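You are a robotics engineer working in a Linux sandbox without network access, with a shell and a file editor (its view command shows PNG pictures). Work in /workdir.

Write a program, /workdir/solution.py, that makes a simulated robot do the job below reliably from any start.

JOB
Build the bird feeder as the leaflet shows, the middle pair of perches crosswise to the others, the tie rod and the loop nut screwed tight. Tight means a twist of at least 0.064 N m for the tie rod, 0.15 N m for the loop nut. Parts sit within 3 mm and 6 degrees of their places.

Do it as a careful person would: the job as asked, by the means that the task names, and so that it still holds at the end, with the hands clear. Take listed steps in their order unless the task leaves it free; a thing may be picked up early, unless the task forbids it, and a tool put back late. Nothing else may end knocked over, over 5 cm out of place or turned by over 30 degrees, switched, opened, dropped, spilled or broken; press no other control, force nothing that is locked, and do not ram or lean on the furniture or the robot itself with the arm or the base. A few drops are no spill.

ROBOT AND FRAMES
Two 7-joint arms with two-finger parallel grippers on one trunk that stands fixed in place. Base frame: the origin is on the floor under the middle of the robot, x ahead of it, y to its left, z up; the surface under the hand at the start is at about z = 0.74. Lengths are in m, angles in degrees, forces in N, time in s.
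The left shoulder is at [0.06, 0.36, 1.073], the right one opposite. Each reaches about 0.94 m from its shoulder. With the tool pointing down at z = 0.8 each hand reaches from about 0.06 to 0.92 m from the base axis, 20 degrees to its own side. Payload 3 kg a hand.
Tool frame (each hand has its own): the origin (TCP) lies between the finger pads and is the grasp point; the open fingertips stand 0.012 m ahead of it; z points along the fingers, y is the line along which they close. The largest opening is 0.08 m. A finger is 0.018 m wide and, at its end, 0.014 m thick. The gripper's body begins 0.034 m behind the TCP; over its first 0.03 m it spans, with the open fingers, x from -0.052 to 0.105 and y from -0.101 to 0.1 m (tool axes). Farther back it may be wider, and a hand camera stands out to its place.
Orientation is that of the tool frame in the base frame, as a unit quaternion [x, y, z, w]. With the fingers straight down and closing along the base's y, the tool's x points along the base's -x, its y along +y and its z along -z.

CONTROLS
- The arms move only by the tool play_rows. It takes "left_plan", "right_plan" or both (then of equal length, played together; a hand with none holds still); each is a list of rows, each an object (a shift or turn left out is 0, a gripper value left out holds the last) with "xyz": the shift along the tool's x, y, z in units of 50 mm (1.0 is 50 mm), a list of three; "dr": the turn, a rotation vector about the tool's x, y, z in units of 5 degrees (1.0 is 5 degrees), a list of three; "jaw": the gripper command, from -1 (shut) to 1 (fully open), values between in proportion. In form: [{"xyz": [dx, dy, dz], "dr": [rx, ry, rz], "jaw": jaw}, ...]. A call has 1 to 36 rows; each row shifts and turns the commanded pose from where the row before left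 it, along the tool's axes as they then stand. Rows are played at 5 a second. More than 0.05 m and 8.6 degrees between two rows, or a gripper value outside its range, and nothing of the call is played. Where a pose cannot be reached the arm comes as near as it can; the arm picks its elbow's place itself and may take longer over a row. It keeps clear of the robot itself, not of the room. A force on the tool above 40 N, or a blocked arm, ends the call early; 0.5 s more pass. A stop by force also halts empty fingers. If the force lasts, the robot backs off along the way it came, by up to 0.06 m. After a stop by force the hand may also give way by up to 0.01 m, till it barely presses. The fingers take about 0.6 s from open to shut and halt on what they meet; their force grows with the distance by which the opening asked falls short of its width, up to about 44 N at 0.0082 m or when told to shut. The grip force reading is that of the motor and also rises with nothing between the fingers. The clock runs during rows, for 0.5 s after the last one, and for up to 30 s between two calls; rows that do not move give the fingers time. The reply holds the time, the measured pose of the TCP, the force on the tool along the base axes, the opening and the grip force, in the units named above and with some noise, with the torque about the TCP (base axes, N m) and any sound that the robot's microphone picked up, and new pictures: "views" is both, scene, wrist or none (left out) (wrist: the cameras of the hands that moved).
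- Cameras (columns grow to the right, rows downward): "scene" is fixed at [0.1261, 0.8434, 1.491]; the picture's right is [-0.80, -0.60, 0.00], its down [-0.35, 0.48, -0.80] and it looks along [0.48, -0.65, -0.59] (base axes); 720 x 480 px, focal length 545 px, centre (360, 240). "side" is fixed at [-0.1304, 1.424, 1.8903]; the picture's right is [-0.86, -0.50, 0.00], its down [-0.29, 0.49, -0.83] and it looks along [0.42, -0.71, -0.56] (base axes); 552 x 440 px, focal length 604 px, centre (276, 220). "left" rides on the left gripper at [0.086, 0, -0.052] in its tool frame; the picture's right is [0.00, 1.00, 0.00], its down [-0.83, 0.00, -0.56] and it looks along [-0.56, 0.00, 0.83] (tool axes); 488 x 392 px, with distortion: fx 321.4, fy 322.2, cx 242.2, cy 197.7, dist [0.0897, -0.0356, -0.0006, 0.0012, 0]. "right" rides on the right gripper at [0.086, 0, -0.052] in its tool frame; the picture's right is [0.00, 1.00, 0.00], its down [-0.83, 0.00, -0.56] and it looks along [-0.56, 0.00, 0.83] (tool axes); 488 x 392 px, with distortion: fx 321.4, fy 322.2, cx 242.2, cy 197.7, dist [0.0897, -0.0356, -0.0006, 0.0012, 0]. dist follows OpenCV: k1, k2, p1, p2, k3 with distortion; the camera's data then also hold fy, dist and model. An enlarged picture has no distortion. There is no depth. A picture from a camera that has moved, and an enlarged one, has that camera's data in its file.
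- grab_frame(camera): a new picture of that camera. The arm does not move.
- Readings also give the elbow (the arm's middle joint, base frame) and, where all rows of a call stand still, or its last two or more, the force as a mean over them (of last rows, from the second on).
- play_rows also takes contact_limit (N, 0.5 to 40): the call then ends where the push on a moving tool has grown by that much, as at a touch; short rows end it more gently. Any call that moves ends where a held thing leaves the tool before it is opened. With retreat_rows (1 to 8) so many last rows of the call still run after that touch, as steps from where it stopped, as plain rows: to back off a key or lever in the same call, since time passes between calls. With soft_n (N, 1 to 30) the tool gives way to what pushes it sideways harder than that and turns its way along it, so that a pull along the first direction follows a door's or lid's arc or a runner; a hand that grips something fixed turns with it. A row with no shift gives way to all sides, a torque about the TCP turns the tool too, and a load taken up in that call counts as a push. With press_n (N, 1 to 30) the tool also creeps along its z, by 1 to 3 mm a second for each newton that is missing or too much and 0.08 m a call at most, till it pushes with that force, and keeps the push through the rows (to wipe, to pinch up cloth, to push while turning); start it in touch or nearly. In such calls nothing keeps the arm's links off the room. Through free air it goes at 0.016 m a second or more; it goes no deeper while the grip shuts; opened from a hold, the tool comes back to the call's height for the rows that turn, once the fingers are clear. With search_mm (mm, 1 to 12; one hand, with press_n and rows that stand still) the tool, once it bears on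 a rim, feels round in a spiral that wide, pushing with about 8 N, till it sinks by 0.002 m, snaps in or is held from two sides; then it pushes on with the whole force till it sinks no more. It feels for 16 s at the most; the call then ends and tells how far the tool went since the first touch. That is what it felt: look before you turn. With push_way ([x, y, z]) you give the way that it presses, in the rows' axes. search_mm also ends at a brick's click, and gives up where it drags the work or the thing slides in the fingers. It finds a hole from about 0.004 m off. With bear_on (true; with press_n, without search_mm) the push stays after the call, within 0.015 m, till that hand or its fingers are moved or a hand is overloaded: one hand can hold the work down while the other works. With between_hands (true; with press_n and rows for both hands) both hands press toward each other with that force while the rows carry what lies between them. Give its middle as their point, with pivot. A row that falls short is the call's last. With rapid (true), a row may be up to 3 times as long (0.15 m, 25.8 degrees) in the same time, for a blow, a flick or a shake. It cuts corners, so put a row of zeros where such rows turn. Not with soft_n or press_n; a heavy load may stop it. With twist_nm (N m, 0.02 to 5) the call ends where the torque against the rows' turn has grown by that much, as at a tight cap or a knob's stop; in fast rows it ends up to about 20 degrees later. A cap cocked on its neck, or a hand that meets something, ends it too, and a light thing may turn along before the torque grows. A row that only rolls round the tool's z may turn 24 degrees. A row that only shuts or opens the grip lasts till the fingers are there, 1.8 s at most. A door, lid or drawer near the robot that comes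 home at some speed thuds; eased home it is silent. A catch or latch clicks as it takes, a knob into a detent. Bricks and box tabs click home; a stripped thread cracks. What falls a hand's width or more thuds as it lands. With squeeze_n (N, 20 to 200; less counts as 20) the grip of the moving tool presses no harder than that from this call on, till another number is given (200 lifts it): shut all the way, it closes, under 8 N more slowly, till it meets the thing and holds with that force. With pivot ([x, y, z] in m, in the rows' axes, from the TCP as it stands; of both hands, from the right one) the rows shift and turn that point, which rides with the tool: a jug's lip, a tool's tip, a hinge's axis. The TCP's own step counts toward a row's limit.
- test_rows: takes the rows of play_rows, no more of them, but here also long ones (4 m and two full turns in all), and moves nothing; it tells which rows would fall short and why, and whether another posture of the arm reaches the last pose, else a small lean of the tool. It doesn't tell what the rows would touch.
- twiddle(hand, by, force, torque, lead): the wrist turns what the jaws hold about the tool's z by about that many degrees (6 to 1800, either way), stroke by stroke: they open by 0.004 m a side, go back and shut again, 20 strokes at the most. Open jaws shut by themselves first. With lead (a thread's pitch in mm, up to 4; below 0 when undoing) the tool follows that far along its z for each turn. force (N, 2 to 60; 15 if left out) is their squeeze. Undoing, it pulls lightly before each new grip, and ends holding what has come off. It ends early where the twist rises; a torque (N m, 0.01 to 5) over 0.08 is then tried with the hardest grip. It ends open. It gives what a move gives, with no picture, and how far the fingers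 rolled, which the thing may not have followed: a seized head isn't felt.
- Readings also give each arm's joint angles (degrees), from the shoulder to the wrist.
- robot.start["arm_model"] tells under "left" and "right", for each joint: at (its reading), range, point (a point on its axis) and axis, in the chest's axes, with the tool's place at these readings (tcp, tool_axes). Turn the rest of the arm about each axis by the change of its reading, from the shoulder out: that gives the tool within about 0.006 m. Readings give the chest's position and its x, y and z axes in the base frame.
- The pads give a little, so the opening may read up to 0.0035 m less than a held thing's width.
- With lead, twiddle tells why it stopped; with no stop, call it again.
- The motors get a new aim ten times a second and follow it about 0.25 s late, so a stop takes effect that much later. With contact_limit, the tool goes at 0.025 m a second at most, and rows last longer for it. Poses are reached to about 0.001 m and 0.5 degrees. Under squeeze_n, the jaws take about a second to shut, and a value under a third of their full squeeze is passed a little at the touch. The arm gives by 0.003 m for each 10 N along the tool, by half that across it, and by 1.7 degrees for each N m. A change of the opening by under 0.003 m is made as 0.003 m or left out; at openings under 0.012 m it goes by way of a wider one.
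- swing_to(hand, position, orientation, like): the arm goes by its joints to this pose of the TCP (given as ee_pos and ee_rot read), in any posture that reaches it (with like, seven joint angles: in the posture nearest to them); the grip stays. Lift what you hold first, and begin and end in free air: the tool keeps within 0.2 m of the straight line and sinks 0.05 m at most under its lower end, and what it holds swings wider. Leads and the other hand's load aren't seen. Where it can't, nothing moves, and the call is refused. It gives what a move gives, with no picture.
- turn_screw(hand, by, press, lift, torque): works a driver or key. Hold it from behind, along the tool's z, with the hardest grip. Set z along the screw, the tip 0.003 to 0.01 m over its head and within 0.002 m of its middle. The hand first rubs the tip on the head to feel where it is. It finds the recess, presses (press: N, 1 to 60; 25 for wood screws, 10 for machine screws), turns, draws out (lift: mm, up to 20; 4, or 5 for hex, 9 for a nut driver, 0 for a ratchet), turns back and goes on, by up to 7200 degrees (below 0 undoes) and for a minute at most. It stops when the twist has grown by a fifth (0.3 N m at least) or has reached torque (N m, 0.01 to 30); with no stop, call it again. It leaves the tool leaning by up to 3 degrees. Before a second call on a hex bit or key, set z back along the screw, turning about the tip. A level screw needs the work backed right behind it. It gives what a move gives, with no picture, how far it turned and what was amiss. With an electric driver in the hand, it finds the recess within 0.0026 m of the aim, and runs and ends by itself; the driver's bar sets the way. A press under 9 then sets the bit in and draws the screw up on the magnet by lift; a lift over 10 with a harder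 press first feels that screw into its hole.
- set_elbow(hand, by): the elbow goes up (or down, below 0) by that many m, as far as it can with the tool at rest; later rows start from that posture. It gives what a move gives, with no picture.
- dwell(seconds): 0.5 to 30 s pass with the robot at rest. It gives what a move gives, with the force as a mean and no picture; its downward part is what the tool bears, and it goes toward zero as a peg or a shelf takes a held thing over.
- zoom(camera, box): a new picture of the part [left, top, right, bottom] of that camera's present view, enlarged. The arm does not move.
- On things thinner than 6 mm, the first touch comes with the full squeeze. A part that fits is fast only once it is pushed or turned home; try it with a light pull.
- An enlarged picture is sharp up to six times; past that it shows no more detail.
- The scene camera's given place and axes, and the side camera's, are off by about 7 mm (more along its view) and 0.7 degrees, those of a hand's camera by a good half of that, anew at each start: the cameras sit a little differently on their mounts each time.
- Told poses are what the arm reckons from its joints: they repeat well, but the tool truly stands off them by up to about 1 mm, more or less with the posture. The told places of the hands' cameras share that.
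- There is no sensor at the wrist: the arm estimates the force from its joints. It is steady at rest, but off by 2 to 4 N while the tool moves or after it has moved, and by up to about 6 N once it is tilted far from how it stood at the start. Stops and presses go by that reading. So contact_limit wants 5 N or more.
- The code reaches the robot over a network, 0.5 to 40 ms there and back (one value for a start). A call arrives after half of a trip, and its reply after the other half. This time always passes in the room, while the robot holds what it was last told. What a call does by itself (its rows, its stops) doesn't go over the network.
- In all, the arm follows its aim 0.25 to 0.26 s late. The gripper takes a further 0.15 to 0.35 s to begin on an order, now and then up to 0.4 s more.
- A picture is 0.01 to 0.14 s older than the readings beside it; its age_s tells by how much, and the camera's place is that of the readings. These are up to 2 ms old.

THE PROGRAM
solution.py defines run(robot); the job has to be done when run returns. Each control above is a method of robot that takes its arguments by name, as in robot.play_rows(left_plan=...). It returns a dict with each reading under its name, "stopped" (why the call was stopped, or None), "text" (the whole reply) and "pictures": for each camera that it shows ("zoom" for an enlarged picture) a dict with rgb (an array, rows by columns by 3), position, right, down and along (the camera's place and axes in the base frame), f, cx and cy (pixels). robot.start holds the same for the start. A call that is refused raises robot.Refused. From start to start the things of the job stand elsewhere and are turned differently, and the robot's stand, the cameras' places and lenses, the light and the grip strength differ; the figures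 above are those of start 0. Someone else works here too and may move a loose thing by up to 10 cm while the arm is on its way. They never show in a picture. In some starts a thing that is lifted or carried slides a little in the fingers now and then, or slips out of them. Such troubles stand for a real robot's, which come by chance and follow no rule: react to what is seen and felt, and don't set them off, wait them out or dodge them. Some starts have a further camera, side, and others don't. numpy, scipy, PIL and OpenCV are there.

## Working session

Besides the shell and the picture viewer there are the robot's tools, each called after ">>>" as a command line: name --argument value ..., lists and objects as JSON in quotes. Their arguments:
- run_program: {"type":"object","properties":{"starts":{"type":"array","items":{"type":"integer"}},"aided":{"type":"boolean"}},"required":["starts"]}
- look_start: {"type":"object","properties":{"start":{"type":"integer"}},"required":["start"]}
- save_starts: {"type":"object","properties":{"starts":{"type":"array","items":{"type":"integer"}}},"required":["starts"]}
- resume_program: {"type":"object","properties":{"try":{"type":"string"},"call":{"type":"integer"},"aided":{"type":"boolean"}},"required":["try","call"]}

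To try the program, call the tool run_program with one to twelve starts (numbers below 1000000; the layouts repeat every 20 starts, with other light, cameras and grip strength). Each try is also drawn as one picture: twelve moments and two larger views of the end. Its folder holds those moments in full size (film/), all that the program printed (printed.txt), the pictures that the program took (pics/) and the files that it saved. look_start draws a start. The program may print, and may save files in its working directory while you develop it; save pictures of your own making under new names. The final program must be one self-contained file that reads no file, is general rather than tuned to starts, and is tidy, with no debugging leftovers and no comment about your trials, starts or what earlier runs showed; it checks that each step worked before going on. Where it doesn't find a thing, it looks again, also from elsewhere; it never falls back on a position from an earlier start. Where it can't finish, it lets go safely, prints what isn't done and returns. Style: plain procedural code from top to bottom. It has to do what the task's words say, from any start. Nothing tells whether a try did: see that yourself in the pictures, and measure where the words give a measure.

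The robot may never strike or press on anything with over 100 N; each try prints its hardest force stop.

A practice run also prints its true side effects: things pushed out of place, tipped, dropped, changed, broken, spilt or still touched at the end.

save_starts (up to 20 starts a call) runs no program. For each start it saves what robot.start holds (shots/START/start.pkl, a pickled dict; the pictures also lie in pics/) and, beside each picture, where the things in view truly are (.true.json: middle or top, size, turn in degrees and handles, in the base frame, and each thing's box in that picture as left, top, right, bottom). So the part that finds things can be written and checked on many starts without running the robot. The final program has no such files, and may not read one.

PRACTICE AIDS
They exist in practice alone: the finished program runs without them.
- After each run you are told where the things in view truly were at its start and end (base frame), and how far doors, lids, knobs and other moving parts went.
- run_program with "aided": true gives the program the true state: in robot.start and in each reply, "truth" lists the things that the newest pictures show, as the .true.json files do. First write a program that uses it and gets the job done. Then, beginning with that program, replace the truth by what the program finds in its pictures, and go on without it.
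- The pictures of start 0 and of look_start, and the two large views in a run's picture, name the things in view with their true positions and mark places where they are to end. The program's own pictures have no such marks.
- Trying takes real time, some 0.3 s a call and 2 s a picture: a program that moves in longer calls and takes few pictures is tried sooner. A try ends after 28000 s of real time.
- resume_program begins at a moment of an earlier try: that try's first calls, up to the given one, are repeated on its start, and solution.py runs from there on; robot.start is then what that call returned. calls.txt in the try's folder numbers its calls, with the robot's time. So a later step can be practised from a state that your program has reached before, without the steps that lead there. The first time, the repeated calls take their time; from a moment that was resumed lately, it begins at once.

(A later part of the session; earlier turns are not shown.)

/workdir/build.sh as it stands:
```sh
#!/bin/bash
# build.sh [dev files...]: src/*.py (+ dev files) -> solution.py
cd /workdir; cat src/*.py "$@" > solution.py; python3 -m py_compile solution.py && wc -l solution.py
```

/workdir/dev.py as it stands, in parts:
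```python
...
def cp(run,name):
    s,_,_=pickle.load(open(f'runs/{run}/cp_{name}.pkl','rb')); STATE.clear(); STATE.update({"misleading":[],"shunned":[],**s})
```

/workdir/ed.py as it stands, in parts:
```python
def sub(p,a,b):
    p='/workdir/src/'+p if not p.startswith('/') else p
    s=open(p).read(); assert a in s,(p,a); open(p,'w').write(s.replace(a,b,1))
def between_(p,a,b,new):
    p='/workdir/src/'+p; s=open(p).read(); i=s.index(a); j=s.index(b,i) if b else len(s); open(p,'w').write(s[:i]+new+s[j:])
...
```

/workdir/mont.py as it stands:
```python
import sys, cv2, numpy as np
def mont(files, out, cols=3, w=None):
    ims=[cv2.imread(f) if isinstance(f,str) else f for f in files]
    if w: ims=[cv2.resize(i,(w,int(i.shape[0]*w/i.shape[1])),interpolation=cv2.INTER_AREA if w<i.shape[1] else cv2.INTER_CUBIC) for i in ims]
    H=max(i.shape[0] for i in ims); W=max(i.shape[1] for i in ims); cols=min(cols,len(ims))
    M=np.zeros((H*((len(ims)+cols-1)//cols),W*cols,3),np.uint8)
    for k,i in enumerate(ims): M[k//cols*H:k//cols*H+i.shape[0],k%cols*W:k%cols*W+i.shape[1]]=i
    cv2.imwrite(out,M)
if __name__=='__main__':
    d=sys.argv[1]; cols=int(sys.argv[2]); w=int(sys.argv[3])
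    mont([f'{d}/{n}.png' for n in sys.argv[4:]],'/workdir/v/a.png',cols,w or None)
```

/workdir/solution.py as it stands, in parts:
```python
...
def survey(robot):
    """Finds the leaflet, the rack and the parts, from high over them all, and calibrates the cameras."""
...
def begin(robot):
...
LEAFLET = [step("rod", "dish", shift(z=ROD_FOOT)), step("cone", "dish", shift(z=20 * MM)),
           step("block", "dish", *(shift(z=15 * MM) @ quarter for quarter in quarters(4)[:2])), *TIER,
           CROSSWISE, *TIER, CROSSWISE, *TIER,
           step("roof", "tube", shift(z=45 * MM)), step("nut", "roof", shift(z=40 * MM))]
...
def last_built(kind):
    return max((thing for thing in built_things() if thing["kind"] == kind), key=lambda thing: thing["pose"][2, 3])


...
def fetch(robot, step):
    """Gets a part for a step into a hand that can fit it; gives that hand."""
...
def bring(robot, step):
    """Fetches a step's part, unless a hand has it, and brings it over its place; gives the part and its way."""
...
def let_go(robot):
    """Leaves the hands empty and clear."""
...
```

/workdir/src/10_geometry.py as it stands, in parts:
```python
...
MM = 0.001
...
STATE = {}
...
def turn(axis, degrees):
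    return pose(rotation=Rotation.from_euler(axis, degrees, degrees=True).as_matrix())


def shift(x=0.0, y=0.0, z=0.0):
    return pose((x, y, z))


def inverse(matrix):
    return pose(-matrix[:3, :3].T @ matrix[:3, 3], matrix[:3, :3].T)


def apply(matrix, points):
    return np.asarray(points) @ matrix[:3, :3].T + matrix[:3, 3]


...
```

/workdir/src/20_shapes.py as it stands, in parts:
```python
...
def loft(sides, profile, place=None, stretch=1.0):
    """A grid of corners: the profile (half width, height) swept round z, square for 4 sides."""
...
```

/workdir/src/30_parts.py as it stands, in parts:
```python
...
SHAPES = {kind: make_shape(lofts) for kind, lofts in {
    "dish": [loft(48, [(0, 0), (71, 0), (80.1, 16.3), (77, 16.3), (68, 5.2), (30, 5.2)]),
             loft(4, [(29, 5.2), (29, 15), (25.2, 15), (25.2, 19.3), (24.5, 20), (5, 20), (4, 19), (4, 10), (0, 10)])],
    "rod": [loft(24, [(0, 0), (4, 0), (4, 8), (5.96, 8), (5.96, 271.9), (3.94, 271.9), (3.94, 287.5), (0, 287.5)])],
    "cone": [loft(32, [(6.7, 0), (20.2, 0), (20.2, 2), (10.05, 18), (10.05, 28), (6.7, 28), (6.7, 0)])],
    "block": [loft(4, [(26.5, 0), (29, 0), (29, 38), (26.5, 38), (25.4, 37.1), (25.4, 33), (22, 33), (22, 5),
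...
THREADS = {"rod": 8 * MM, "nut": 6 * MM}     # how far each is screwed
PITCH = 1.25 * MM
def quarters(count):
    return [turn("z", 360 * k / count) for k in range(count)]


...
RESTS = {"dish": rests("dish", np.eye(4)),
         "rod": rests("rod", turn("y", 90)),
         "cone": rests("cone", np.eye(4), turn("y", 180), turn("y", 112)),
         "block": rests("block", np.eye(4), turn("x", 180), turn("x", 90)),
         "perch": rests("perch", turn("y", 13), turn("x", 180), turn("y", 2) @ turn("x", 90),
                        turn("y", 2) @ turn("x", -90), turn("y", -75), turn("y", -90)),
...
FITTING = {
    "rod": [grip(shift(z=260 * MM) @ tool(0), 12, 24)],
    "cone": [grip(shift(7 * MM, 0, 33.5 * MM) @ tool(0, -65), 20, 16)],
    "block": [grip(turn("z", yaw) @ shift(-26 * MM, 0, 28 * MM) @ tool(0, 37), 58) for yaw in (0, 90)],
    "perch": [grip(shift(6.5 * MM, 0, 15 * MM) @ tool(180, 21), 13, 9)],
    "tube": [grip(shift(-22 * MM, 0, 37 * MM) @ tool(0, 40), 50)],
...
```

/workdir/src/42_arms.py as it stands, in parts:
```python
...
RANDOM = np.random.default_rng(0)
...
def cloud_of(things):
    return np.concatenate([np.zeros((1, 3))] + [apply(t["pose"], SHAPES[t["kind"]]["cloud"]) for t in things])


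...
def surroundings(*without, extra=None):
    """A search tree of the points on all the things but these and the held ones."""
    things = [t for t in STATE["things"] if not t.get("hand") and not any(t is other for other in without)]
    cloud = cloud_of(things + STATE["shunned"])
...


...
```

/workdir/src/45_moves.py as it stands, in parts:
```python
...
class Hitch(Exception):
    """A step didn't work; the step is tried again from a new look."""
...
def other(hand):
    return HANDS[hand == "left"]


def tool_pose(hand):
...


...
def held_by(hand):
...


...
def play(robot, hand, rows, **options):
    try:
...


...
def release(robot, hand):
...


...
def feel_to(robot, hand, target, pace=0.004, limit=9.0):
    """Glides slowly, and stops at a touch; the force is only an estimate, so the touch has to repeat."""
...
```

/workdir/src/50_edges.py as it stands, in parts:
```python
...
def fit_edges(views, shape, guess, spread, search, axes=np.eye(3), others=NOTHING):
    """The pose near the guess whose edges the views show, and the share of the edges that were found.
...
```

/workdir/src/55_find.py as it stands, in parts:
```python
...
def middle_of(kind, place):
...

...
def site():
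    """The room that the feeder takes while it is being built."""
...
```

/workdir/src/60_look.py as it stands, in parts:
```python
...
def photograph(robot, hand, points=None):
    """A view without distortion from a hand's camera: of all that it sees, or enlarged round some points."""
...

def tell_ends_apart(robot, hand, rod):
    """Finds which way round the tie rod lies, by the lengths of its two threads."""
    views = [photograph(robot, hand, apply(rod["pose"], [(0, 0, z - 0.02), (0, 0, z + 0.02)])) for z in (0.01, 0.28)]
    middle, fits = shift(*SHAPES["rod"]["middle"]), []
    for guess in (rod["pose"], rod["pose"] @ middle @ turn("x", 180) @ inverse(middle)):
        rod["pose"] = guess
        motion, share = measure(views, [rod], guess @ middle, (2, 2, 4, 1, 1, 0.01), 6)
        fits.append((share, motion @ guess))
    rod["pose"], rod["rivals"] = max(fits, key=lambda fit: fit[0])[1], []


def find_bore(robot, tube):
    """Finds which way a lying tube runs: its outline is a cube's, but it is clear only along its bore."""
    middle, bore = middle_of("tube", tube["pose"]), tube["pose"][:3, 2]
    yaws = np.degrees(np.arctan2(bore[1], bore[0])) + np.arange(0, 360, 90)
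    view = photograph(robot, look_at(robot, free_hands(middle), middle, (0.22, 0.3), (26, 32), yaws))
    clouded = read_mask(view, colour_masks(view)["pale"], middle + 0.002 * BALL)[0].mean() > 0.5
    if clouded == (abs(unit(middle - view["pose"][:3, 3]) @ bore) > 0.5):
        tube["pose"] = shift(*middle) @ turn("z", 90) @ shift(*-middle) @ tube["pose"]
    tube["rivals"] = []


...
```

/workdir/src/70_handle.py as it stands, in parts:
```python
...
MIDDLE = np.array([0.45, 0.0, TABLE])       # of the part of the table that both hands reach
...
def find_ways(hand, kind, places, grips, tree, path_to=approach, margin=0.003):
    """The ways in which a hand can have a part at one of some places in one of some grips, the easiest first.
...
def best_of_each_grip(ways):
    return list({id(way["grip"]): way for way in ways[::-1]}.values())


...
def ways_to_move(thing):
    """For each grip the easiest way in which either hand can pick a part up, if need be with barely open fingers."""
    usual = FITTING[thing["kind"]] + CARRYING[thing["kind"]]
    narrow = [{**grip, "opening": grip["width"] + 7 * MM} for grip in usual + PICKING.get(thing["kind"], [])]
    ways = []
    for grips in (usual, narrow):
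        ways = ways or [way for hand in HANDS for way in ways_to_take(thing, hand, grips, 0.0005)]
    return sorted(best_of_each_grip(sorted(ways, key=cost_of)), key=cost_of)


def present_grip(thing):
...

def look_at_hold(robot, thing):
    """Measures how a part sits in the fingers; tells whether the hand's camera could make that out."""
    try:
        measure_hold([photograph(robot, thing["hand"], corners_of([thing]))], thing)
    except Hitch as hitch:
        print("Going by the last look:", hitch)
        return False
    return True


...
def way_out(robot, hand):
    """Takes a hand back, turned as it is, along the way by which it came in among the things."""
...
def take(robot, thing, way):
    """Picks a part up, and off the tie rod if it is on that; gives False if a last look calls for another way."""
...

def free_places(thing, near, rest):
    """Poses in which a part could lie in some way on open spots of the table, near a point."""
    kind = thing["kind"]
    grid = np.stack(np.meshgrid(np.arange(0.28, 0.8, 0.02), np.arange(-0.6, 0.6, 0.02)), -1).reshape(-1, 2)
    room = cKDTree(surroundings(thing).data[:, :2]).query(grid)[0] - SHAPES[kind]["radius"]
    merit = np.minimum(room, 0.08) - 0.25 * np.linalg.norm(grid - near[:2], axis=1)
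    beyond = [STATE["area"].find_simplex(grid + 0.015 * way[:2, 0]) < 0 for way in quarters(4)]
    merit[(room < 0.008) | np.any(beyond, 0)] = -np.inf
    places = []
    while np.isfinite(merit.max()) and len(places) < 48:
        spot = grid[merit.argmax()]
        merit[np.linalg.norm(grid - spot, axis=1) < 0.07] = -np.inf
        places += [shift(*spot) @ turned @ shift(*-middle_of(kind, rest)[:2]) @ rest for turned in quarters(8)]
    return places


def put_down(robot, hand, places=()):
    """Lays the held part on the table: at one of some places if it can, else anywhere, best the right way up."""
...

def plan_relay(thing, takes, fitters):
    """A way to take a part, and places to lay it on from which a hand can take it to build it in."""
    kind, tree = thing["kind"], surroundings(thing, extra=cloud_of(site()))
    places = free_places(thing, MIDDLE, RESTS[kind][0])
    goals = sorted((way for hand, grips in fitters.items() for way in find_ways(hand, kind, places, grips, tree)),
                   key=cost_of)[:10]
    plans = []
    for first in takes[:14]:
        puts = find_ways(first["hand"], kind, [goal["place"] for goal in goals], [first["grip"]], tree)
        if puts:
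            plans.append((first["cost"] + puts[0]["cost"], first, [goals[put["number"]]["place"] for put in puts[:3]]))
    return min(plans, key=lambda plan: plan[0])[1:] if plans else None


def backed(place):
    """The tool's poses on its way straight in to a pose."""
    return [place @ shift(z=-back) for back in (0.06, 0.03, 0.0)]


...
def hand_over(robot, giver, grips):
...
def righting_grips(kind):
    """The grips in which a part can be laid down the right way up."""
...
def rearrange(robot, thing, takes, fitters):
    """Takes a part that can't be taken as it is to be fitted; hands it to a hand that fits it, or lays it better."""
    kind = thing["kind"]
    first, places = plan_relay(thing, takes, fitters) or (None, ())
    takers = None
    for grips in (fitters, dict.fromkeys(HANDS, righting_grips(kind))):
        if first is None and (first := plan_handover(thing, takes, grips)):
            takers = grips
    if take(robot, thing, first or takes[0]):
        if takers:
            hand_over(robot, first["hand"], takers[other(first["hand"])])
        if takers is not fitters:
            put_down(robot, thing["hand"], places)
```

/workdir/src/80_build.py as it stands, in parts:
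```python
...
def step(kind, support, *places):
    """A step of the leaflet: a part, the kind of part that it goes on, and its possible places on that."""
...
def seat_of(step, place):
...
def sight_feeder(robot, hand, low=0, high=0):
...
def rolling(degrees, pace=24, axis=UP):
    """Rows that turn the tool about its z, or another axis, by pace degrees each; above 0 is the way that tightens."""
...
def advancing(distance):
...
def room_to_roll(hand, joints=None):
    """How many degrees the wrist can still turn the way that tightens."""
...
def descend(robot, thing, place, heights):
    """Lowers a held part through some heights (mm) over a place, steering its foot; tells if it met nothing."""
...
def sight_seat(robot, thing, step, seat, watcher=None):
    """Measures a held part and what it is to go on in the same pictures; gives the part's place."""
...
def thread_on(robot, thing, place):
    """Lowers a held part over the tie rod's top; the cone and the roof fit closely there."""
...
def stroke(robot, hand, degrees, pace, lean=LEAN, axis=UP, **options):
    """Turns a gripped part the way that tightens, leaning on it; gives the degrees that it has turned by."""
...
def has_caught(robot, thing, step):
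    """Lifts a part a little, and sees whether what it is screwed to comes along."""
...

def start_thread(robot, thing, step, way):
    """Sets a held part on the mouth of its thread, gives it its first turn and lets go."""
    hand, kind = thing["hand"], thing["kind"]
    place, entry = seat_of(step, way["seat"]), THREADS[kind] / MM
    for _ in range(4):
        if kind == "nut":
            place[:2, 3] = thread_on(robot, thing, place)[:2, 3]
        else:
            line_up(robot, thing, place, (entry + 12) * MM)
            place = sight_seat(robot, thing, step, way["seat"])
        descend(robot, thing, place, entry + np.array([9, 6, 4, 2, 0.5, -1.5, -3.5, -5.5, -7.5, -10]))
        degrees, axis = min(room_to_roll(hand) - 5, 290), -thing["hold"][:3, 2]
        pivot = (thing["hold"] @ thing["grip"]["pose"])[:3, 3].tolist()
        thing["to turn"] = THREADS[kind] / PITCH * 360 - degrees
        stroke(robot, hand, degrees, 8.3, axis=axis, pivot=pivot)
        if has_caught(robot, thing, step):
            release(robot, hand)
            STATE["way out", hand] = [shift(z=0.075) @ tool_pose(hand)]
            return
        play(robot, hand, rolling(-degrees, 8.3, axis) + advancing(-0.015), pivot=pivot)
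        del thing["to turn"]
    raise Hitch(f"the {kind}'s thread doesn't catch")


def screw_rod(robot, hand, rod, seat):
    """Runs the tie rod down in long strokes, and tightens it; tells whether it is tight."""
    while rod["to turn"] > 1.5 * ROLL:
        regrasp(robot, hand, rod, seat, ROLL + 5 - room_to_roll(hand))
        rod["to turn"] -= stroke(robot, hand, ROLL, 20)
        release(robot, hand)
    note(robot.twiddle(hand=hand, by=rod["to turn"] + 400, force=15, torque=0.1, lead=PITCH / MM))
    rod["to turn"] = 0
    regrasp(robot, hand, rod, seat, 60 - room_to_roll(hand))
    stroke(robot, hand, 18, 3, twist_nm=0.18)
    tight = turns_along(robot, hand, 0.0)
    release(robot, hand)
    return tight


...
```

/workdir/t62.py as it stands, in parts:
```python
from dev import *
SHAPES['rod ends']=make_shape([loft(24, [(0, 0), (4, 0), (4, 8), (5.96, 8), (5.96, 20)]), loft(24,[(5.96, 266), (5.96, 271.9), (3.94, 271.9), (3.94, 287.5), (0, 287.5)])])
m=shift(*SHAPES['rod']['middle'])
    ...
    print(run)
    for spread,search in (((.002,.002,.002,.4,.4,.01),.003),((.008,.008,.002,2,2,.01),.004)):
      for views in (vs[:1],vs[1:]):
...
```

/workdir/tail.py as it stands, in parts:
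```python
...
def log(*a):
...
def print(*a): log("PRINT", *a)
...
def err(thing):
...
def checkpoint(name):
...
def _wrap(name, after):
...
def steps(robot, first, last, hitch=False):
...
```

```bash
cd /workdir && sed -i 's/(5.96, 20)\])/(5.96, 11)])/; s/(5.96, 266)/(5.96, 269)/; s/((.002,.002,.002,.4,.4,.01),.003),((.008,.008,.002,2,2,.01),.004)/((.005,.005,.002,1,1,.01),.004),/' t62.py && python t62.py
```

```text
027_start14
   0.005 1 [(0.79, array([  4.,  -5., -13.]), 91), (0.57, array([-17., -10., -10.]), 89)]
   0.005 2 [(0.75, array([  2.,  -4., -11.]), 91), (0.52, array([ -4.,  -6., -13.]), 89)]
027_start15
   0.005 1 [(0.74, array([ 2.,  1., -2.]), 90), (0.73, array([-1.,  1., -9.]), 90)]
   0.005 2 [(0.67, array([2., 0., 2.]), 88), (0.57, array([ 9.,  0., -0.]), 91)]
027_start17
   0.005 1 [(0.65, array([  9.,   6., -20.]), 90), (0.61, array([  3.,   7., -30.]), 90)]
   0.005 2 [(0.42, array([  1.,   5., -21.]), 92), (0.39, array([  1.,   6., -24.]), 89)]
027_start18
   0.005 1 [(0.74, array([  2.,   3., -10.]), 96), (0.61, array([-6., -1., -3.]), 84)]
   0.005 2 [(0.72, array([ 1.,  2., -8.]), 96), (0.56, array([-7., -1., -6.]), 83)]
033_start55
   0.005 1 [(0.54, array([-1.,  1., -9.]), 91), (0.62, array([ 3., -1., -4.]), 90)]
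   0.005 2 [(0.45, array([-6., -0., -4.]), 88), (0.66, array([  4.,   2., -14.]), 92)]
```

```bash
cd /workdir && cat ed.py && cat > e1.py <<'EOF'
from ed import *
sub(P,'''    "cone": [loft(32,''','''    "rod ends": [loft(24, [(0, 0), (4, 0), (4, 8), (5.96, 8), (5.96, 11)]),
                 loft(24, [(5.96, 269), (5.96, 271.9), (3.94, 271.9), (3.94, 287.5), (0, 287.5)])],
    "cone": [loft(32,''')
between_(L,'def tell_ends_apart','def find_bore','''def tell_ends_apart(robot, hand, rod):
    """Finds where the lying tie rod's ends are, and which is which by the lengths of their threads."""
    middle = shift(*SHAPES["rod"]["middle"])
    for reach in (0.06, 0.012):
        views = [photograph(robot, hand, apply(rod["pose"], [(0, 0, z - reach - 0.015), (0, 0, z + reach + 0.015)]))
                 for z in (0.005, 0.28)]
        guesses = [rod["pose"] @ middle @ turn("x", angle) @ inverse(middle) @ shift(z=slide)
                   for angle in (0, 180) for slide in np.arange(-reach, reach + MM, 4 * MM)]
        fits = [fit_edges(views, SHAPES["rod ends"], guess, (0.005, 0.005, 0.002, 1, 1, 0.01), 0.004, guess[:3, :3])
                for guess in guesses]
        rod["pose"], rod["rivals"] = max(fits, key=lambda fit: fit[1])[0], []


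''')
sub(H,'''    return list({id(way["grip"]): way for way in ways[::-1]}.values())''','''    return list({(way["hand"], id(way["grip"])): way for way in ways[::-1]}.values())''')
sub(H,'''"""For each grip the easiest way in which either hand can pick a part up, if need be with barely open fingers."""''','''"""For each hand and grip the easiest way to pick a part up, if need be with barely open fingers."""''')
sub(H,'''def free_places(thing, near, rest):
    """Poses in which a part could lie in some way on open spots of the table, near a point."""''','''def free_places(thing, near, rest, spots=6):
    """Poses in which a part could lie in some way on so many open spots of the table, near a point."""''')
sub(H,'len(places) < 48:','len(places) < 8 * spots:')
between_(H,'def plan_relay','def backed','''def plan_relay(thing, takes, fitters, spots=6):
    """A way to take a part, and places to lay it on from which a hand can take it to build it in."""
    kind, tree = thing["kind"], surroundings(thing, extra=cloud_of(site()))
    places = free_places(thing, MIDDLE, RESTS[kind][0], spots)
    goals = sorted((way for hand, grips in fitters.items() for way in find_ways(hand, kind, places, grips, tree)),
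                   key=cost_of)[:2 * spots]
    plans = []
    for first in takes[:3 * spots]:
        puts = find_ways(first["hand"], kind, [goal["place"] for goal in goals], [first["grip"]], tree)
        if puts:
            plans.append((first["cost"] + puts[0]["cost"], first, [goals[put["number"]]["place"] for put in puts[:3]]))
    return min(plans, key=lambda plan: plan[0])[1:] if plans else None


''')
sub(H,'''    if take(robot, thing, first or takes[0]):
        if takers:''','''    if first is None:
        anywhere = RANDOM.permutation(free_places(thing, MIDDLE, RESTS[kind][0]))[:6]
        first, places = plan_relay(thing, takes, fitters, 18) or (takes[0], anywhere)
    if take(robot, thing, first):
        if takers:''')
sub(H,'''    look_at_hold(robot, thing)
    as_held =''','''    if thing["grip"] is FITTING["rod"][0]:
        hand_over(robot, hand, righting_grips(kind))
        hand = other(hand)
    look_at_hold(robot, thing)
    as_held =''')
between_(B,'def start_thread','def screw_rod','''def meet_thread(robot, thing, step, way):
    """Sets a held part on the mouth of its thread; the height of that touch tells if the tie rod has slid along."""
    kind = thing["kind"]
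    place, entry = seat_of(step, way["seat"]), THREADS[kind] / MM
    for _ in range(4):
        if kind == "nut":
            place[:2, 3] = thread_on(robot, thing, place)[:2, 3]
        elif feel_to(robot, thing["hand"], shift(z=(entry + 12) * MM) @ place @ inverse(thing["hold"])):
            place = sight_seat(robot, thing, step, way["seat"])
        descend(robot, thing, place, entry + np.array([9, 6, 4, 2, 0.5, -1.5, -3.5, -5.5, -7.5, -10]))
        slide = thing["pose"][2, 3] - place[2, 3] - THREADS[kind]
        if kind == "nut" or abs(slide) < 0.0025:
            return
        thing["hold"] = thing["first hold"] = thing["first hold"] @ shift(z=-slide)
        play(robot, thing["hand"], advancing(-0.015))
    raise Hitch(f"the {kind} doesn't meet the {step['support']} where it should")


def start_thread(robot, thing, step, way):
    """Gives a held part its first turn in its thread and lets go; one that won't catch is laid down for a new look."""
    hand, kind = thing["hand"], thing["kind"]
    for _ in range(4):
        meet_thread(robot, thing, step, way)
        degrees, axis = min(room_to_roll(hand) - 5, 290), -thing["hold"][:3, 2]
        pivot = (thing["hold"] @ thing["grip"]["pose"])[:3, 3].tolist()
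        thing["to turn"] = THREADS[kind] / PITCH * 360 - degrees
        stroke(robot, hand, degrees, 8.3, axis=axis, pivot=pivot)
        if has_caught(robot, thing, step):
            release(robot, hand)
            STATE["way out", hand] = [shift(z=0.075) @ tool_pose(hand)]
            return
        play(robot, hand, rolling(-degrees, 8.3, axis) + advancing(-0.015), pivot=pivot)
        del thing["to turn"]
        sight_feeder(robot, hand, -48, 48)
    way_out(robot, hand)
    put_down(robot, hand)
    raise Hitch(f"the {kind}'s thread doesn't catch")


''')
EOF
python e1.py; awk 'length>120' src/*.py; cat d_drop.py; grep -h "caught False" runs/0[23]*/log.txt | wc -l;  grep -H "caught False" runs/0[23]*/log.txt | cut -d: -f1 | uniq -c
```

```text
def sub(p,a,b):
    p='/workdir/src/'+p if not p.startswith('/') else p
    s=open(p).read(); assert a in s,(p,a); open(p,'w').write(s.replace(a,b,1))
def between_(p,a,b,new):
    p='/workdir/src/'+p; s=open(p).read(); i=s.index(a); j=s.index(b,i) if b else len(s); open(p,'w').write(s[:i]+new+s[j:])
L='60_look.py'; M='45_moves.py'; A='42_arms.py'; H='70_handle.py'; B='80_build.py'; P='30_parts.py'; F='55_find.py'; E='50_edges.py'

def _run(robot):
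    begin(robot); survey(robot); checkpoint("s0")
    hand = fetch(robot, LEAFLET[0])
    a, b = tool_pose(hand), last_built("dish")["pose"]
    share = (0.25, 0.55, 0.85)[int(abs(b[0, 3]) * 1e4) % 3]
    if b[0, 3] > 0.615: glide(robot, hand, shift(z=-0.05) @ a, 0.008)
    else: glide(robot, hand, shift(*(share * (b[:2, 3] - a[:2, 3])), 0.01) @ a)
    log("drop at", share, tool_pose(hand)[:3, 3])
    thing = held_by(hand); forget(thing); play(robot, hand, [{"jaw": 0.0}, {"xyz": [0, 0.3, -0.6]}, {"xyz": [0, 0.3, -0.6]}] + [{}] * 10)
    STATE["way out", hand] = []; STATE["astray"] = True
    steps(robot, 0, 1, hitch=True)
    let_go(robot)
_wrap("tell_ends_apart", lambda r, robot, h, rod: log("  ends", rod["pose"][:3, 2], err(rod)))
39
      1 runs/021_start3/log.txt
      1 runs/024_start20/log.txt
      1 runs/024_start22/log.txt
      1 runs/024_start24/log.txt
      1 runs/024_start27/log.txt
      1 runs/024_start29/log.txt
     33 runs/033_start55/log.txt
```

```bash
cd /workdir && cat > d_rod.py <<'EOF'

def _run(robot):
    begin(robot); survey(robot); checkpoint("s0")
    hand = fetch(robot, LEAFLET[0]) if False else None
    rng = np.random.default_rng(int(abs(last_built("dish")["pose"][0, 3]) * 1e6))
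    global settle
    slide = rng.choice([0.007, 0.014, 0.022]); down = rng.random() < 0.6
    log("TEST slide", slide, "down", down)
    _settle = settle
    def settle(robot, hand, target, within=0.00025):
        if target[2, 3] > 0.99: _settle(robot, hand, shift(z=slide) @ target, within)
        else: _settle(robot, hand, target, within)
    hand = fetch(robot, LEAFLET[0]); settle = _settle
    if down:
        thing, way = bring(robot, LEAFLET[0]); meet_thread(robot, thing, LEAFLET[0], way)
        way_out(robot, hand); put_down(robot, hand); log("TEST laid")
    steps(robot, 0, 1, hitch=down)
    let_go(robot)
_wrap("tell_ends_apart", lambda r, robot, h, rod: log("  ends", rod["pose"][:3, 2], err(rod)))
EOF
./build.sh tail.py d_rod.py; python -c "import ast;ast.parse(open('solution.py').read())"
```

```text
2663 solution.py
```

>>> run_program --starts '[55,34,36,38,41,45]' --aided true

```text
start 55: the program ran to its end; ended at 106 s after 49 calls; force stops 0; side effects: none; picture: runs/034_start55/film.png
truly, at the start (base frame, m): feeder dish middle [0.609, 0.019, 0.75], turned 86.0 degrees; seed cone middle [0.698, 0.275, 0.754], turned -3.0 degrees; port block middle [0.43, -0.129, 0.759], turned -47.0 degrees; perch middle [0.392, 0.042, 0.746], turned 60.0 degrees; perch middle [0.793, -0.085, 0.746], turned -88.0 degrees; seed tube middle [0.409, 0.556, 0.765], turned 115.0 degrees; port block middle [0.395, 0.295, 0.759], turned 111.0 degrees; perch middle [0.538, -0.215, 0.746], turned 123.0 degrees; perch middle [0.629, -0.228, 0.761], turned 174.0 degrees; seed tube middle [0.541, 0.156, 0.765], turned 43.0 degrees; port block middle [0.632, 0.476, 0.759], turned 16.0 degrees; perch middle [0.625, -0.264, 0.761], turned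 174.0 degrees; perch middle [0.723, -0.392, 0.746], turned 113.0 degrees; seed tube middle [0.659, 0.146, 0.765], turned -94.0 degrees; feeder roof middle [0.426, -0.292, 0.76], turned 60.0 degrees; tie rod middle [0.638, -0.349, 0.888], turned -96.0 degrees
truly, at the end (base frame, m): feeder dish middle [0.609, 0.019, 0.75], turned 86.0 degrees; seed cone middle [0.698, 0.275, 0.754], turned -3.0 degrees; port block middle [0.43, -0.129, 0.759], turned -47.0 degrees; perch middle [0.392, 0.042, 0.746], turned 60.0 degrees; perch middle [0.793, -0.085, 0.746], turned -88.0 degrees; seed tube middle [0.409, 0.556, 0.765], turned 115.0 degrees; port block middle [0.395, 0.295, 0.759], turned 111.0 degrees; perch middle [0.538, -0.215, 0.746], turned 123.0 degrees; perch middle [0.629, -0.228, 0.761], turned 174.0 degrees; seed tube middle [0.541, 0.156, 0.765], turned 43.0 degrees; port block middle [0.632, 0.476, 0.759], turned 16.0 degrees; perch middle [0.624, -0.264, 0.761], turned 174.0 degrees; perch middle [0.723, -0.392, 0.746], turned 113.0 degrees; seed tube middle [0.659, 0.146, 0.765], turned -94.0 degrees; feeder roof middle [0.426, -0.292, 0.76], turned 60.0 degrees; tie rod middle [0.637, -0.349, 0.888], turned -97.0 degrees

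start 34: the program ran to its end; ended at 107 s after 52 calls; force stops 0; side effects: none; picture: runs/034_start34/film.png
truly, at the start (base frame, m): feeder dish middle [0.411, 0.108, 0.75], turned -90.0 degrees; seed cone middle [0.459, 0.414, 0.754], turned 23.0 degrees; port block middle [0.228, 0.089, 0.759], turned -67.0 degrees; perch middle [0.448, -0.018, 0.746], turned -158.0 degrees; perch middle [0.484, -0.134, 0.761], turned -172.0 degrees; seed tube middle [0.34, 0.417, 0.765], turned 127.0 degrees; port block middle [0.399, 0.267, 0.759], turned -115.0 degrees; perch middle [0.489, -0.17, 0.761], turned -172.0 degrees; perch middle [0.494, -0.206, 0.761], turned -172.0 degrees; seed tube middle [0.299, 0.276, 0.765], turned -51.0 degrees; port block middle [0.368, 0.572, 0.759], turned 119.0 degrees; perch middle [0.499, -0.241, 0.761], turned -172.0 degrees; perch middle [0.504, -0.277, 0.761], turned -172.0 degrees; seed tube middle [0.617, 0.424, 0.765], turned -155.0 degrees; feeder roof middle [0.315, -0.104, 0.76], turned 30.0 degrees; tie rod middle [0.533, -0.32, 0.888], turned -82.0 degrees
truly, at the end (base frame, m): feeder dish middle [0.411, 0.108, 0.75], turned -90.0 degrees; seed cone middle [0.459, 0.414, 0.754], turned 23.0 degrees; port block middle [0.228, 0.089, 0.759], turned -67.0 degrees; perch middle [0.448, -0.018, 0.746], turned -158.0 degrees; perch middle [0.484, -0.134, 0.761], turned -172.0 degrees; seed tube middle [0.34, 0.417, 0.765], turned 127.0 degrees; port block middle [0.399, 0.267, 0.759], turned -115.0 degrees; perch middle [0.489, -0.17, 0.761], turned -172.0 degrees; perch middle [0.494, -0.206, 0.761], turned -172.0 degrees; seed tube middle [0.299, 0.276, 0.765], turned -51.0 degrees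; port block middle [0.368, 0.572, 0.759], turned 119.0 degrees; perch middle [0.499, -0.241, 0.761], turned -172.0 degrees; perch middle [0.504, -0.277, 0.761], turned -172.0 degrees; seed tube middle [0.617, 0.424, 0.765], turned -155.0 degrees; feeder roof middle [0.315, -0.104, 0.76], turned 30.0 degrees; tie rod middle [0.533, -0.32, 0.888], turned -82.0 degrees

start 36: the program ran to its end; ended at 123 s after 50 calls; force stops 0; side effects: none; picture: runs/034_start36/film.png
truly, at the start (base frame, m): feeder dish middle [0.618, 0.103, 0.75], turned -92.0 degrees; seed cone middle [0.493, 0.46, 0.754], turned 15.0 degrees; port block middle [0.461, 0.082, 0.759], turned 144.0 degrees; perch middle [0.809, 0.006, 0.746], turned 36.0 degrees; perch middle [0.63, -0.11, 0.761], turned 170.0 degrees; seed tube middle [0.533, 0.567, 0.765], turned -25.0 degrees; port block middle [0.527, 0.246, 0.759], turned 19.0 degrees; perch middle [0.624, -0.146, 0.761], turned 170.0 degrees; perch middle [0.618, -0.181, 0.761], turned 170.0 degrees; seed tube middle [0.642, 0.514, 0.765], turned 109.0 degrees; port block middle [0.463, 0.378, 0.759], turned -12.0 degrees; perch middle [0.612, -0.217, 0.761], turned 170.0 degrees; perch middle [0.606, -0.252, 0.761], turned 170.0 degrees; seed tube middle [0.613, 0.36, 0.765], turned -1.0 degrees; feeder roof middle [0.475, -0.106, 0.76], turned 114.0 degrees; tie rod middle [0.62, -0.302, 0.888], turned -100.0 degrees
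truly, at the end (base frame, m): feeder dish middle [0.618, 0.103, 0.75], turned -92.0 degrees; seed cone middle [0.493, 0.46, 0.754], turned 15.0 degrees; port block middle [0.461, 0.082, 0.759], turned 144.0 degrees; perch middle [0.809, 0.006, 0.746], turned 36.0 degrees; perch middle [0.63, -0.11, 0.761], turned 170.0 degrees; seed tube middle [0.533, 0.567, 0.765], turned -25.0 degrees; port block middle [0.527, 0.246, 0.759], turned 19.0 degrees; perch middle [0.624, -0.146, 0.761], turned 170.0 degrees; perch middle [0.618, -0.181, 0.761], turned 170.0 degrees; seed tube middle [0.642, 0.514, 0.765], turned 109.0 degrees; port block middle [0.463, 0.378, 0.759], turned -12.0 degrees; perch middle [0.612, -0.217, 0.761], turned 170.0 degrees; perch middle [0.606, -0.252, 0.761], turned 170.0 degrees; seed tube middle [0.613, 0.36, 0.765], turned -1.0 degrees; feeder roof middle [0.475, -0.106, 0.76], turned 114.0 degrees; tie rod middle [0.62, -0.302, 0.888], turned -100.0 degrees

start 38: the program ran to its end; ended at 106 s after 53 calls; force stops 0; side effects: none; picture: runs/034_start38/film.png
truly, at the start (base frame, m): feeder dish middle [0.511, 0.068, 0.75], turned -87.0 degrees; seed cone middle [0.63, 0.46, 0.754], turned 48.0 degrees; port block middle [0.368, 0.003, 0.759], turned -97.0 degrees; perch middle [0.672, -0.053, 0.746], turned 19.0 degrees; perch middle [0.551, -0.128, 0.75], turned -174.0 degrees; seed tube middle [0.4, 0.493, 0.765], turned -127.0 degrees; port block middle [0.367, 0.188, 0.759], turned 113.0 degrees; perch middle [0.622, -0.206, 0.761], turned -179.0 degrees; perch middle [0.622, -0.242, 0.761], turned -179.0 degrees; seed tube middle [0.537, 0.451, 0.765], turned -6.0 degrees; port block middle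 [0.489, 0.24, 0.759], turned 168.0 degrees; perch middle [0.469, -0.24, 0.746], turned -175.0 degrees; perch middle [0.555, -0.297, 0.746], turned 107.0 degrees; seed tube middle [0.468, 0.35, 0.765], turned -140.0 degrees; feeder roof middle [0.364, -0.144, 0.76], turned 178.0 degrees; tie rod middle [0.647, -0.361, 0.888], turned -89.0 degrees
truly, at the end (base frame, m): feeder dish middle [0.511, 0.068, 0.75], turned -87.0 degrees; seed cone middle [0.63, 0.46, 0.754], turned 48.0 degrees; port block middle [0.368, 0.003, 0.759], turned -97.0 degrees; perch middle [0.672, -0.053, 0.746], turned 19.0 degrees; perch middle [0.551, -0.128, 0.75], turned -174.0 degrees; seed tube middle [0.4, 0.493, 0.765], turned -127.0 degrees; port block middle [0.367, 0.188, 0.759], turned 113.0 degrees; perch middle [0.622, -0.206, 0.761], turned -179.0 degrees; perch middle [0.622, -0.242, 0.761], turned -179.0 degrees; seed tube middle [0.537, 0.451, 0.765], turned -6.0 degrees; port block middle [0.489, 0.24, 0.759], turned 168.0 degrees; perch middle [0.469, -0.24, 0.746], turned -175.0 degrees; perch middle [0.555, -0.297, 0.746], turned 107.0 degrees; seed tube middle [0.468, 0.35, 0.765], turned -140.0 degrees; feeder roof middle [0.364, -0.144, 0.76], turned 178.0 degrees; tie rod middle [0.648, -0.361, 0.888], turned -89.0 degrees

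start 41: the program ran to its end; ended at 163 s after 92 calls; force stops 0; side effects: bf rod is still touched; picture: runs/034_start41/film.png
truly, at the start (base frame, m): feeder dish middle [0.61, -0.051, 0.75], turned 107.0 degrees; seed cone middle [0.396, 0.004, 0.754], turned -119.0 degrees; port block middle [0.381, 0.228, 0.759], turned 92.0 degrees; perch middle [0.376, -0.163, 0.746], turned -142.0 degrees; perch middle [0.571, -0.306, 0.761], turned -156.0 degrees; seed tube middle [0.472, 0.264, 0.765], turned 103.0 degrees; port block middle [0.526, 0.134, 0.759], turned -81.0 degrees; perch middle [0.586, -0.339, 0.761], turned -156.0 degrees; perch middle [0.601, -0.372, 0.761], turned -156.0 degrees; seed tube middle [0.514, 0.436, 0.765], turned -81.0 degrees; port block middle [0.651, 0.151, 0.759], turned 10.0 degrees; perch middle [0.615, -0.405, 0.761], turned -156.0 degrees; perch middle [0.63, -0.438, 0.761], turned -156.0 degrees; seed tube middle [0.65, 0.263, 0.765], turned 163.0 degrees; feeder roof middle [0.428, -0.299, 0.76], turned 85.0 degrees; tie rod middle [0.67, -0.471, 0.888], turned -66.0 degrees
truly, at the end (base frame, m): feeder dish middle [0.611, -0.05, 0.75], turned 107.0 degrees; seed cone middle [0.396, 0.004, 0.754], turned -119.0 degrees; port block middle [0.381, 0.228, 0.759], turned 92.0 degrees; perch middle [0.376, -0.163, 0.746], turned -142.0 degrees; perch middle [0.571, -0.306, 0.761], turned -156.0 degrees; seed tube middle [0.472, 0.264, 0.765], turned 103.0 degrees; port block middle [0.526, 0.134, 0.759], turned -81.0 degrees; perch middle [0.586, -0.339, 0.761], turned -156.0 degrees; perch middle [0.601, -0.372, 0.761], turned -156.0 degrees; seed tube middle [0.514, 0.436, 0.765],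 turned -81.0 degrees; port block middle [0.651, 0.151, 0.759], turned 10.0 degrees; perch middle [0.615, -0.405, 0.761], turned -156.0 degrees; perch middle [0.63, -0.438, 0.761], turned -156.0 degrees; seed tube middle [0.65, 0.263, 0.765], turned 163.0 degrees; feeder roof middle [0.428, -0.299, 0.76], turned 85.0 degrees; tie rod middle [0.558, -0.204, 1.098], turned -88.0 degrees

start 45: the program ran to its end; ended at 154 s after 92 calls; force stops 0; side effects: bf rod is still touched; picture: runs/034_start45/film.png
truly, at the start (base frame, m): feeder dish middle [0.519, 0.077, 0.75], turned -178.0 degrees; seed cone middle [0.623, 0.417, 0.754], turned 133.0 degrees; port block middle [0.338, 0.087, 0.759], turned -133.0 degrees; perch middle [0.699, 0.1, 0.746], turned 84.0 degrees; perch middle [0.693, -0.045, 0.761], turned 167.0 degrees; seed tube middle [0.463, 0.384, 0.765], turned -1.0 degrees; port block middle [0.35, 0.215, 0.759], turned -41.0 degrees; perch middle [0.685, -0.08, 0.761], turned 167.0 degrees; perch middle [0.676, -0.115, 0.761], turned 167.0 degrees; seed tube middle [0.74, 0.223, 0.765], turned -32.0 degrees; port block middle [0.553, 0.247, 0.759], turned -47.0 degrees; perch middle [0.668, -0.15, 0.761], turned 167.0 degrees; perch middle [0.536, -0.34, 0.746], turned -128.0 degrees; seed tube middle [0.54, 0.377, 0.765], turned 13.0 degrees; feeder roof middle [0.529, -0.112, 0.76], turned 3.0 degrees; tie rod middle [0.671, -0.236, 0.888], turned -103.0 degrees
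truly, at the end (base frame, m): feeder dish middle [0.519, 0.077, 0.75], turned -178.0 degrees; seed cone middle [0.623, 0.417, 0.754], turned 133.0 degrees; port block middle [0.338, 0.087, 0.759], turned -133.0 degrees; perch middle [0.699, 0.1, 0.746], turned 84.0 degrees; perch middle [0.693, -0.045, 0.761], turned 167.0 degrees; seed tube middle [0.463, 0.384, 0.765], turned -1.0 degrees; port block middle [0.35, 0.215, 0.759], turned -41.0 degrees; perch middle [0.685, -0.08, 0.761], turned 167.0 degrees; perch middle [0.676, -0.115, 0.761], turned 167.0 degrees; seed tube middle [0.74, 0.223, 0.765], turned -32.0 degrees; port block middle [0.553, 0.247, 0.759], turned -47.0 degrees; perch middle [0.668, -0.15, 0.761], turned 167.0 degrees; perch middle [0.536, -0.34, 0.746], turned -128.0 degrees; seed tube middle [0.54, 0.377, 0.765], turned 13.0 degrees; feeder roof middle [0.529, -0.112, 0.76], turned 3.0 degrees; tie rod middle [0.558, -0.204, 1.098], turned -179.0 degrees
```

```bash
cd /workdir && for s in 55 34 41 45; do echo == $s; grep -vE "^\S+ \S+ \S+ +fit|^  |^$|Traceback|checkpoint" runs/034_start$s/log.txt | cut -c1-150; done; grep -h "TEST\|Hitch:" runs/034_start3[68]/log.txt
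```

```text
== 55
[76s c40 v18] TEST slide 0.022 down True
[98s c44 v19]   sharpen right rod err [-2.7 -0.3 -0.2] lean 0.6/0 yaw 52.8/-96.0
<run_path>.Hitch: the fingers have missed the rod
== 34
[76s c41 v18] TEST slide 0.022 down True
[97s c45 v19]   sharpen right rod err [-1.1 -0.5 -0.2] lean 0.3/0 yaw 67.7/-82.0
<run_path>.Hitch: the fingers have missed the rod
== 41
[74s c39 v18] TEST slide 0.007 down True
[101s c44 v19]   sharpen right rod err [-1.2 -0.9 -0.2] lean 0.2/0 yaw 23.8/-66.0
[110s c50 v19]   grasp right rod 0.0113
[113s c52 v20]   hold err [-1.7 -0.6  7. ] lean 0.4/0 yaw 23.8/-66.0
[121s c57 v22]   hold err [0.1 0.2 7. ] lean 0.4/1 yaw -103.0/168.0
[121s c57 v22]   support err [ 0.6 -0.1 -0.1] lean 0.0/0 yaw 16.8/107.0
[124s c61 v22]   ! play_rows stopped in row 3 (right hand): the force on the tool changed by as much as was asked; the  
[125s c62 v22]   ! play_rows stopped in row 3 (right hand): the force on the tool changed by as much as was asked; the  
[127s c62 v22]   descend False [-0.1 -0.3 14.5] [0.6, -0.3, 1.4]
[129s c66 v24]   hold err [-0.2  0.5 -0. ] lean 0.5/1 yaw -102.7/168.0
[129s c66 v24]   support err [ 0.9 -1.   0. ] lean 0.0/0 yaw 16.8/107.0
[134s c73 v24]   ! play_rows stopped in row 2 (right hand): the force on the tool changed by as much as was asked; the  
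[136s c74 v24]   ! play_rows stopped in row 2 (right hand): the force on the tool changed by as much as was asked; the  
[137s c74 v24]   descend False [-0.5  0.2  8.3] [-0.1, 1.7, 0.6]
[138s c76 v25]   hold err [ 0.2  0.2 -0.1] lean 1.1/1 yaw -102.8/169.0
[151s c82 v27]   hold err [-1.6 -0.1  0.8] lean 0.1/0 yaw 0.1/-88.0
[158s c88 v27]   grasp left rod 0.0109
[163s c91 v27]   handed over from right
[163s c92 v28]   hold err [ 1.3  1.6 -0.3] lean 1.7/1 yaw -119.8/-88.0
<run_path>.Hitch: there is no way to put the rod down
== 45
[73s c42 v18] TEST slide 0.007 down True
[96s c46 v19]   sharpen right rod err [-0.5 -0.5 -0.2] lean 0.2/0 yaw 76.6/-103.0
[103s c50 v19]   grasp right rod 0.0115
[106s c52 v20]   hold err [ 0.1 -1.7  6.6] lean 0.8/0 yaw 76.4/-103.0
[113s c57 v22]   hold err [0.1 0.4 7. ] lean 0.2/1 yaw -88.1/92.0
[113s c57 v22]   support err [1.5 0.3 0. ] lean 0.0/0 yaw 1.6/-178.0
[116s c61 v22]   ! play_rows stopped in row 3 (right hand): the force on the tool changed by as much as was asked; the  
[118s c62 v22]   ! play_rows stopped in row 3 (right hand): the force on the tool changed by as much as was asked; the  
[119s c62 v22]   descend False [-0.4 -0.1 15.1] [-1.5, -1.8, 1.6]
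[120s c66 v24]   hold err [ 0.2 -0.5  0.1] lean 0.6/1 yaw -88.7/93.0
[120s c66 v24]   support err [ 1.2 -0.2 -0.1] lean 0.0/0 yaw 1.8/-178.0
[126s c73 v24]   ! play_rows stopped in row 2 (right hand): the force on the tool changed by as much as was asked; the  
[127s c74 v24]   ! play_rows stopped in row 2 (right hand): the force on the tool changed by as much as was asked; the  
[128s c74 v24]   descend False [0.6 0.5 8.3] [-1.6, -1.1, 0.2]
[130s c76 v25]   hold err [ 0.2  0.3 -0.3] lean 0.5/0 yaw -88.5/93.0
[142s c82 v27]   hold err [ 0.4 -0.1  0.9] lean 0.4/0 yaw -0.2/-179.0
[148s c88 v27]   grasp left rod 0.0111
[154s c91 v27]   handed over from right
[154s c92 v28]   hold err [-0.8  0.9  0.1] lean 1.0/0 yaw -120.2/-179.0
<run_path>.Hitch: there is no way to put the rod down
[83s c41 v18] TEST slide 0.022 down False
<run_path>.Hitch: the fingers have missed the rod
[74s c42 v18] TEST slide 0.022 down False
<run_path>.Hitch: the fingers have missed the rod
```

```bash
cd /workdir && cat > e1.py <<'EOF'
from ed import *
between_(H,'def free_places','def put_down','''def free_places(thing, near, rest, spots=6):
    """Poses in which a part could lie in some way on about so many open spots of the table, near a point."""
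    kind, tree = thing["kind"], cKDTree(surroundings(thing).data[:, :2])
    grid = np.stack(np.meshgrid(np.arange(0.28, 0.8, 0.02), np.arange(-0.6, 0.6, 0.02)), -1).reshape(-1, 2)
    room = tree.query(grid)[0] - min(SHAPES[kind]["radius"], 0.05)
    merit = np.minimum(room, 0.08) - 0.25 * np.linalg.norm(grid - near[:2], axis=1)
    beyond = [STATE["area"].find_simplex(grid + 0.015 * way[:2, 0]) < 0 for way in quarters(4)]
    merit[(room < 0.008) | np.any(beyond, 0)] = -np.inf
    places = []
    while np.isfinite(merit.max()) and len(places) < 8 * spots:
        spot = grid[merit.argmax()]
        merit[np.linalg.norm(grid - spot, axis=1) < 0.07] = -np.inf
        turned = [shift(*spot) @ way @ shift(*-middle_of(kind, rest)[:2]) @ rest for way in quarters(8)]
        places += [place for place in turned if tree.query(apply(place, SHAPES[kind]["cloud"])[:, :2])[0].min() > 0.008]
    return places


''')
EOF
python e1.py; awk 'length>120' src/*.py; cat > t63.py <<'EOF'
from dev import *
for r in ('034_start41','034_start45'):
    cp(r,'fail'); th=held_by('left'); t=time.time()
    pl=free_places(th,MIDDLE,RESTS['rod'][0]); w=find_ways('left','rod',pl,[present_grip(th)],surroundings(),margin=.001)
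    print(len(pl),len(w),time.time()-t)
EOF
python t63.py; sed -i 's/rng.choice(\[0.007, 0.014, 0.022\])/rng.choice([0.014, 0.022])/; s/    _settle = settle/    _settle = settle; FITTING["rod"][0]["width"] = 0.011/' d_rod.py; ./build.sh tail.py d_rod.py
```

```text
16 10 0.10186529159545898
8 7 0.08152341842651367
2664 solution.py
```

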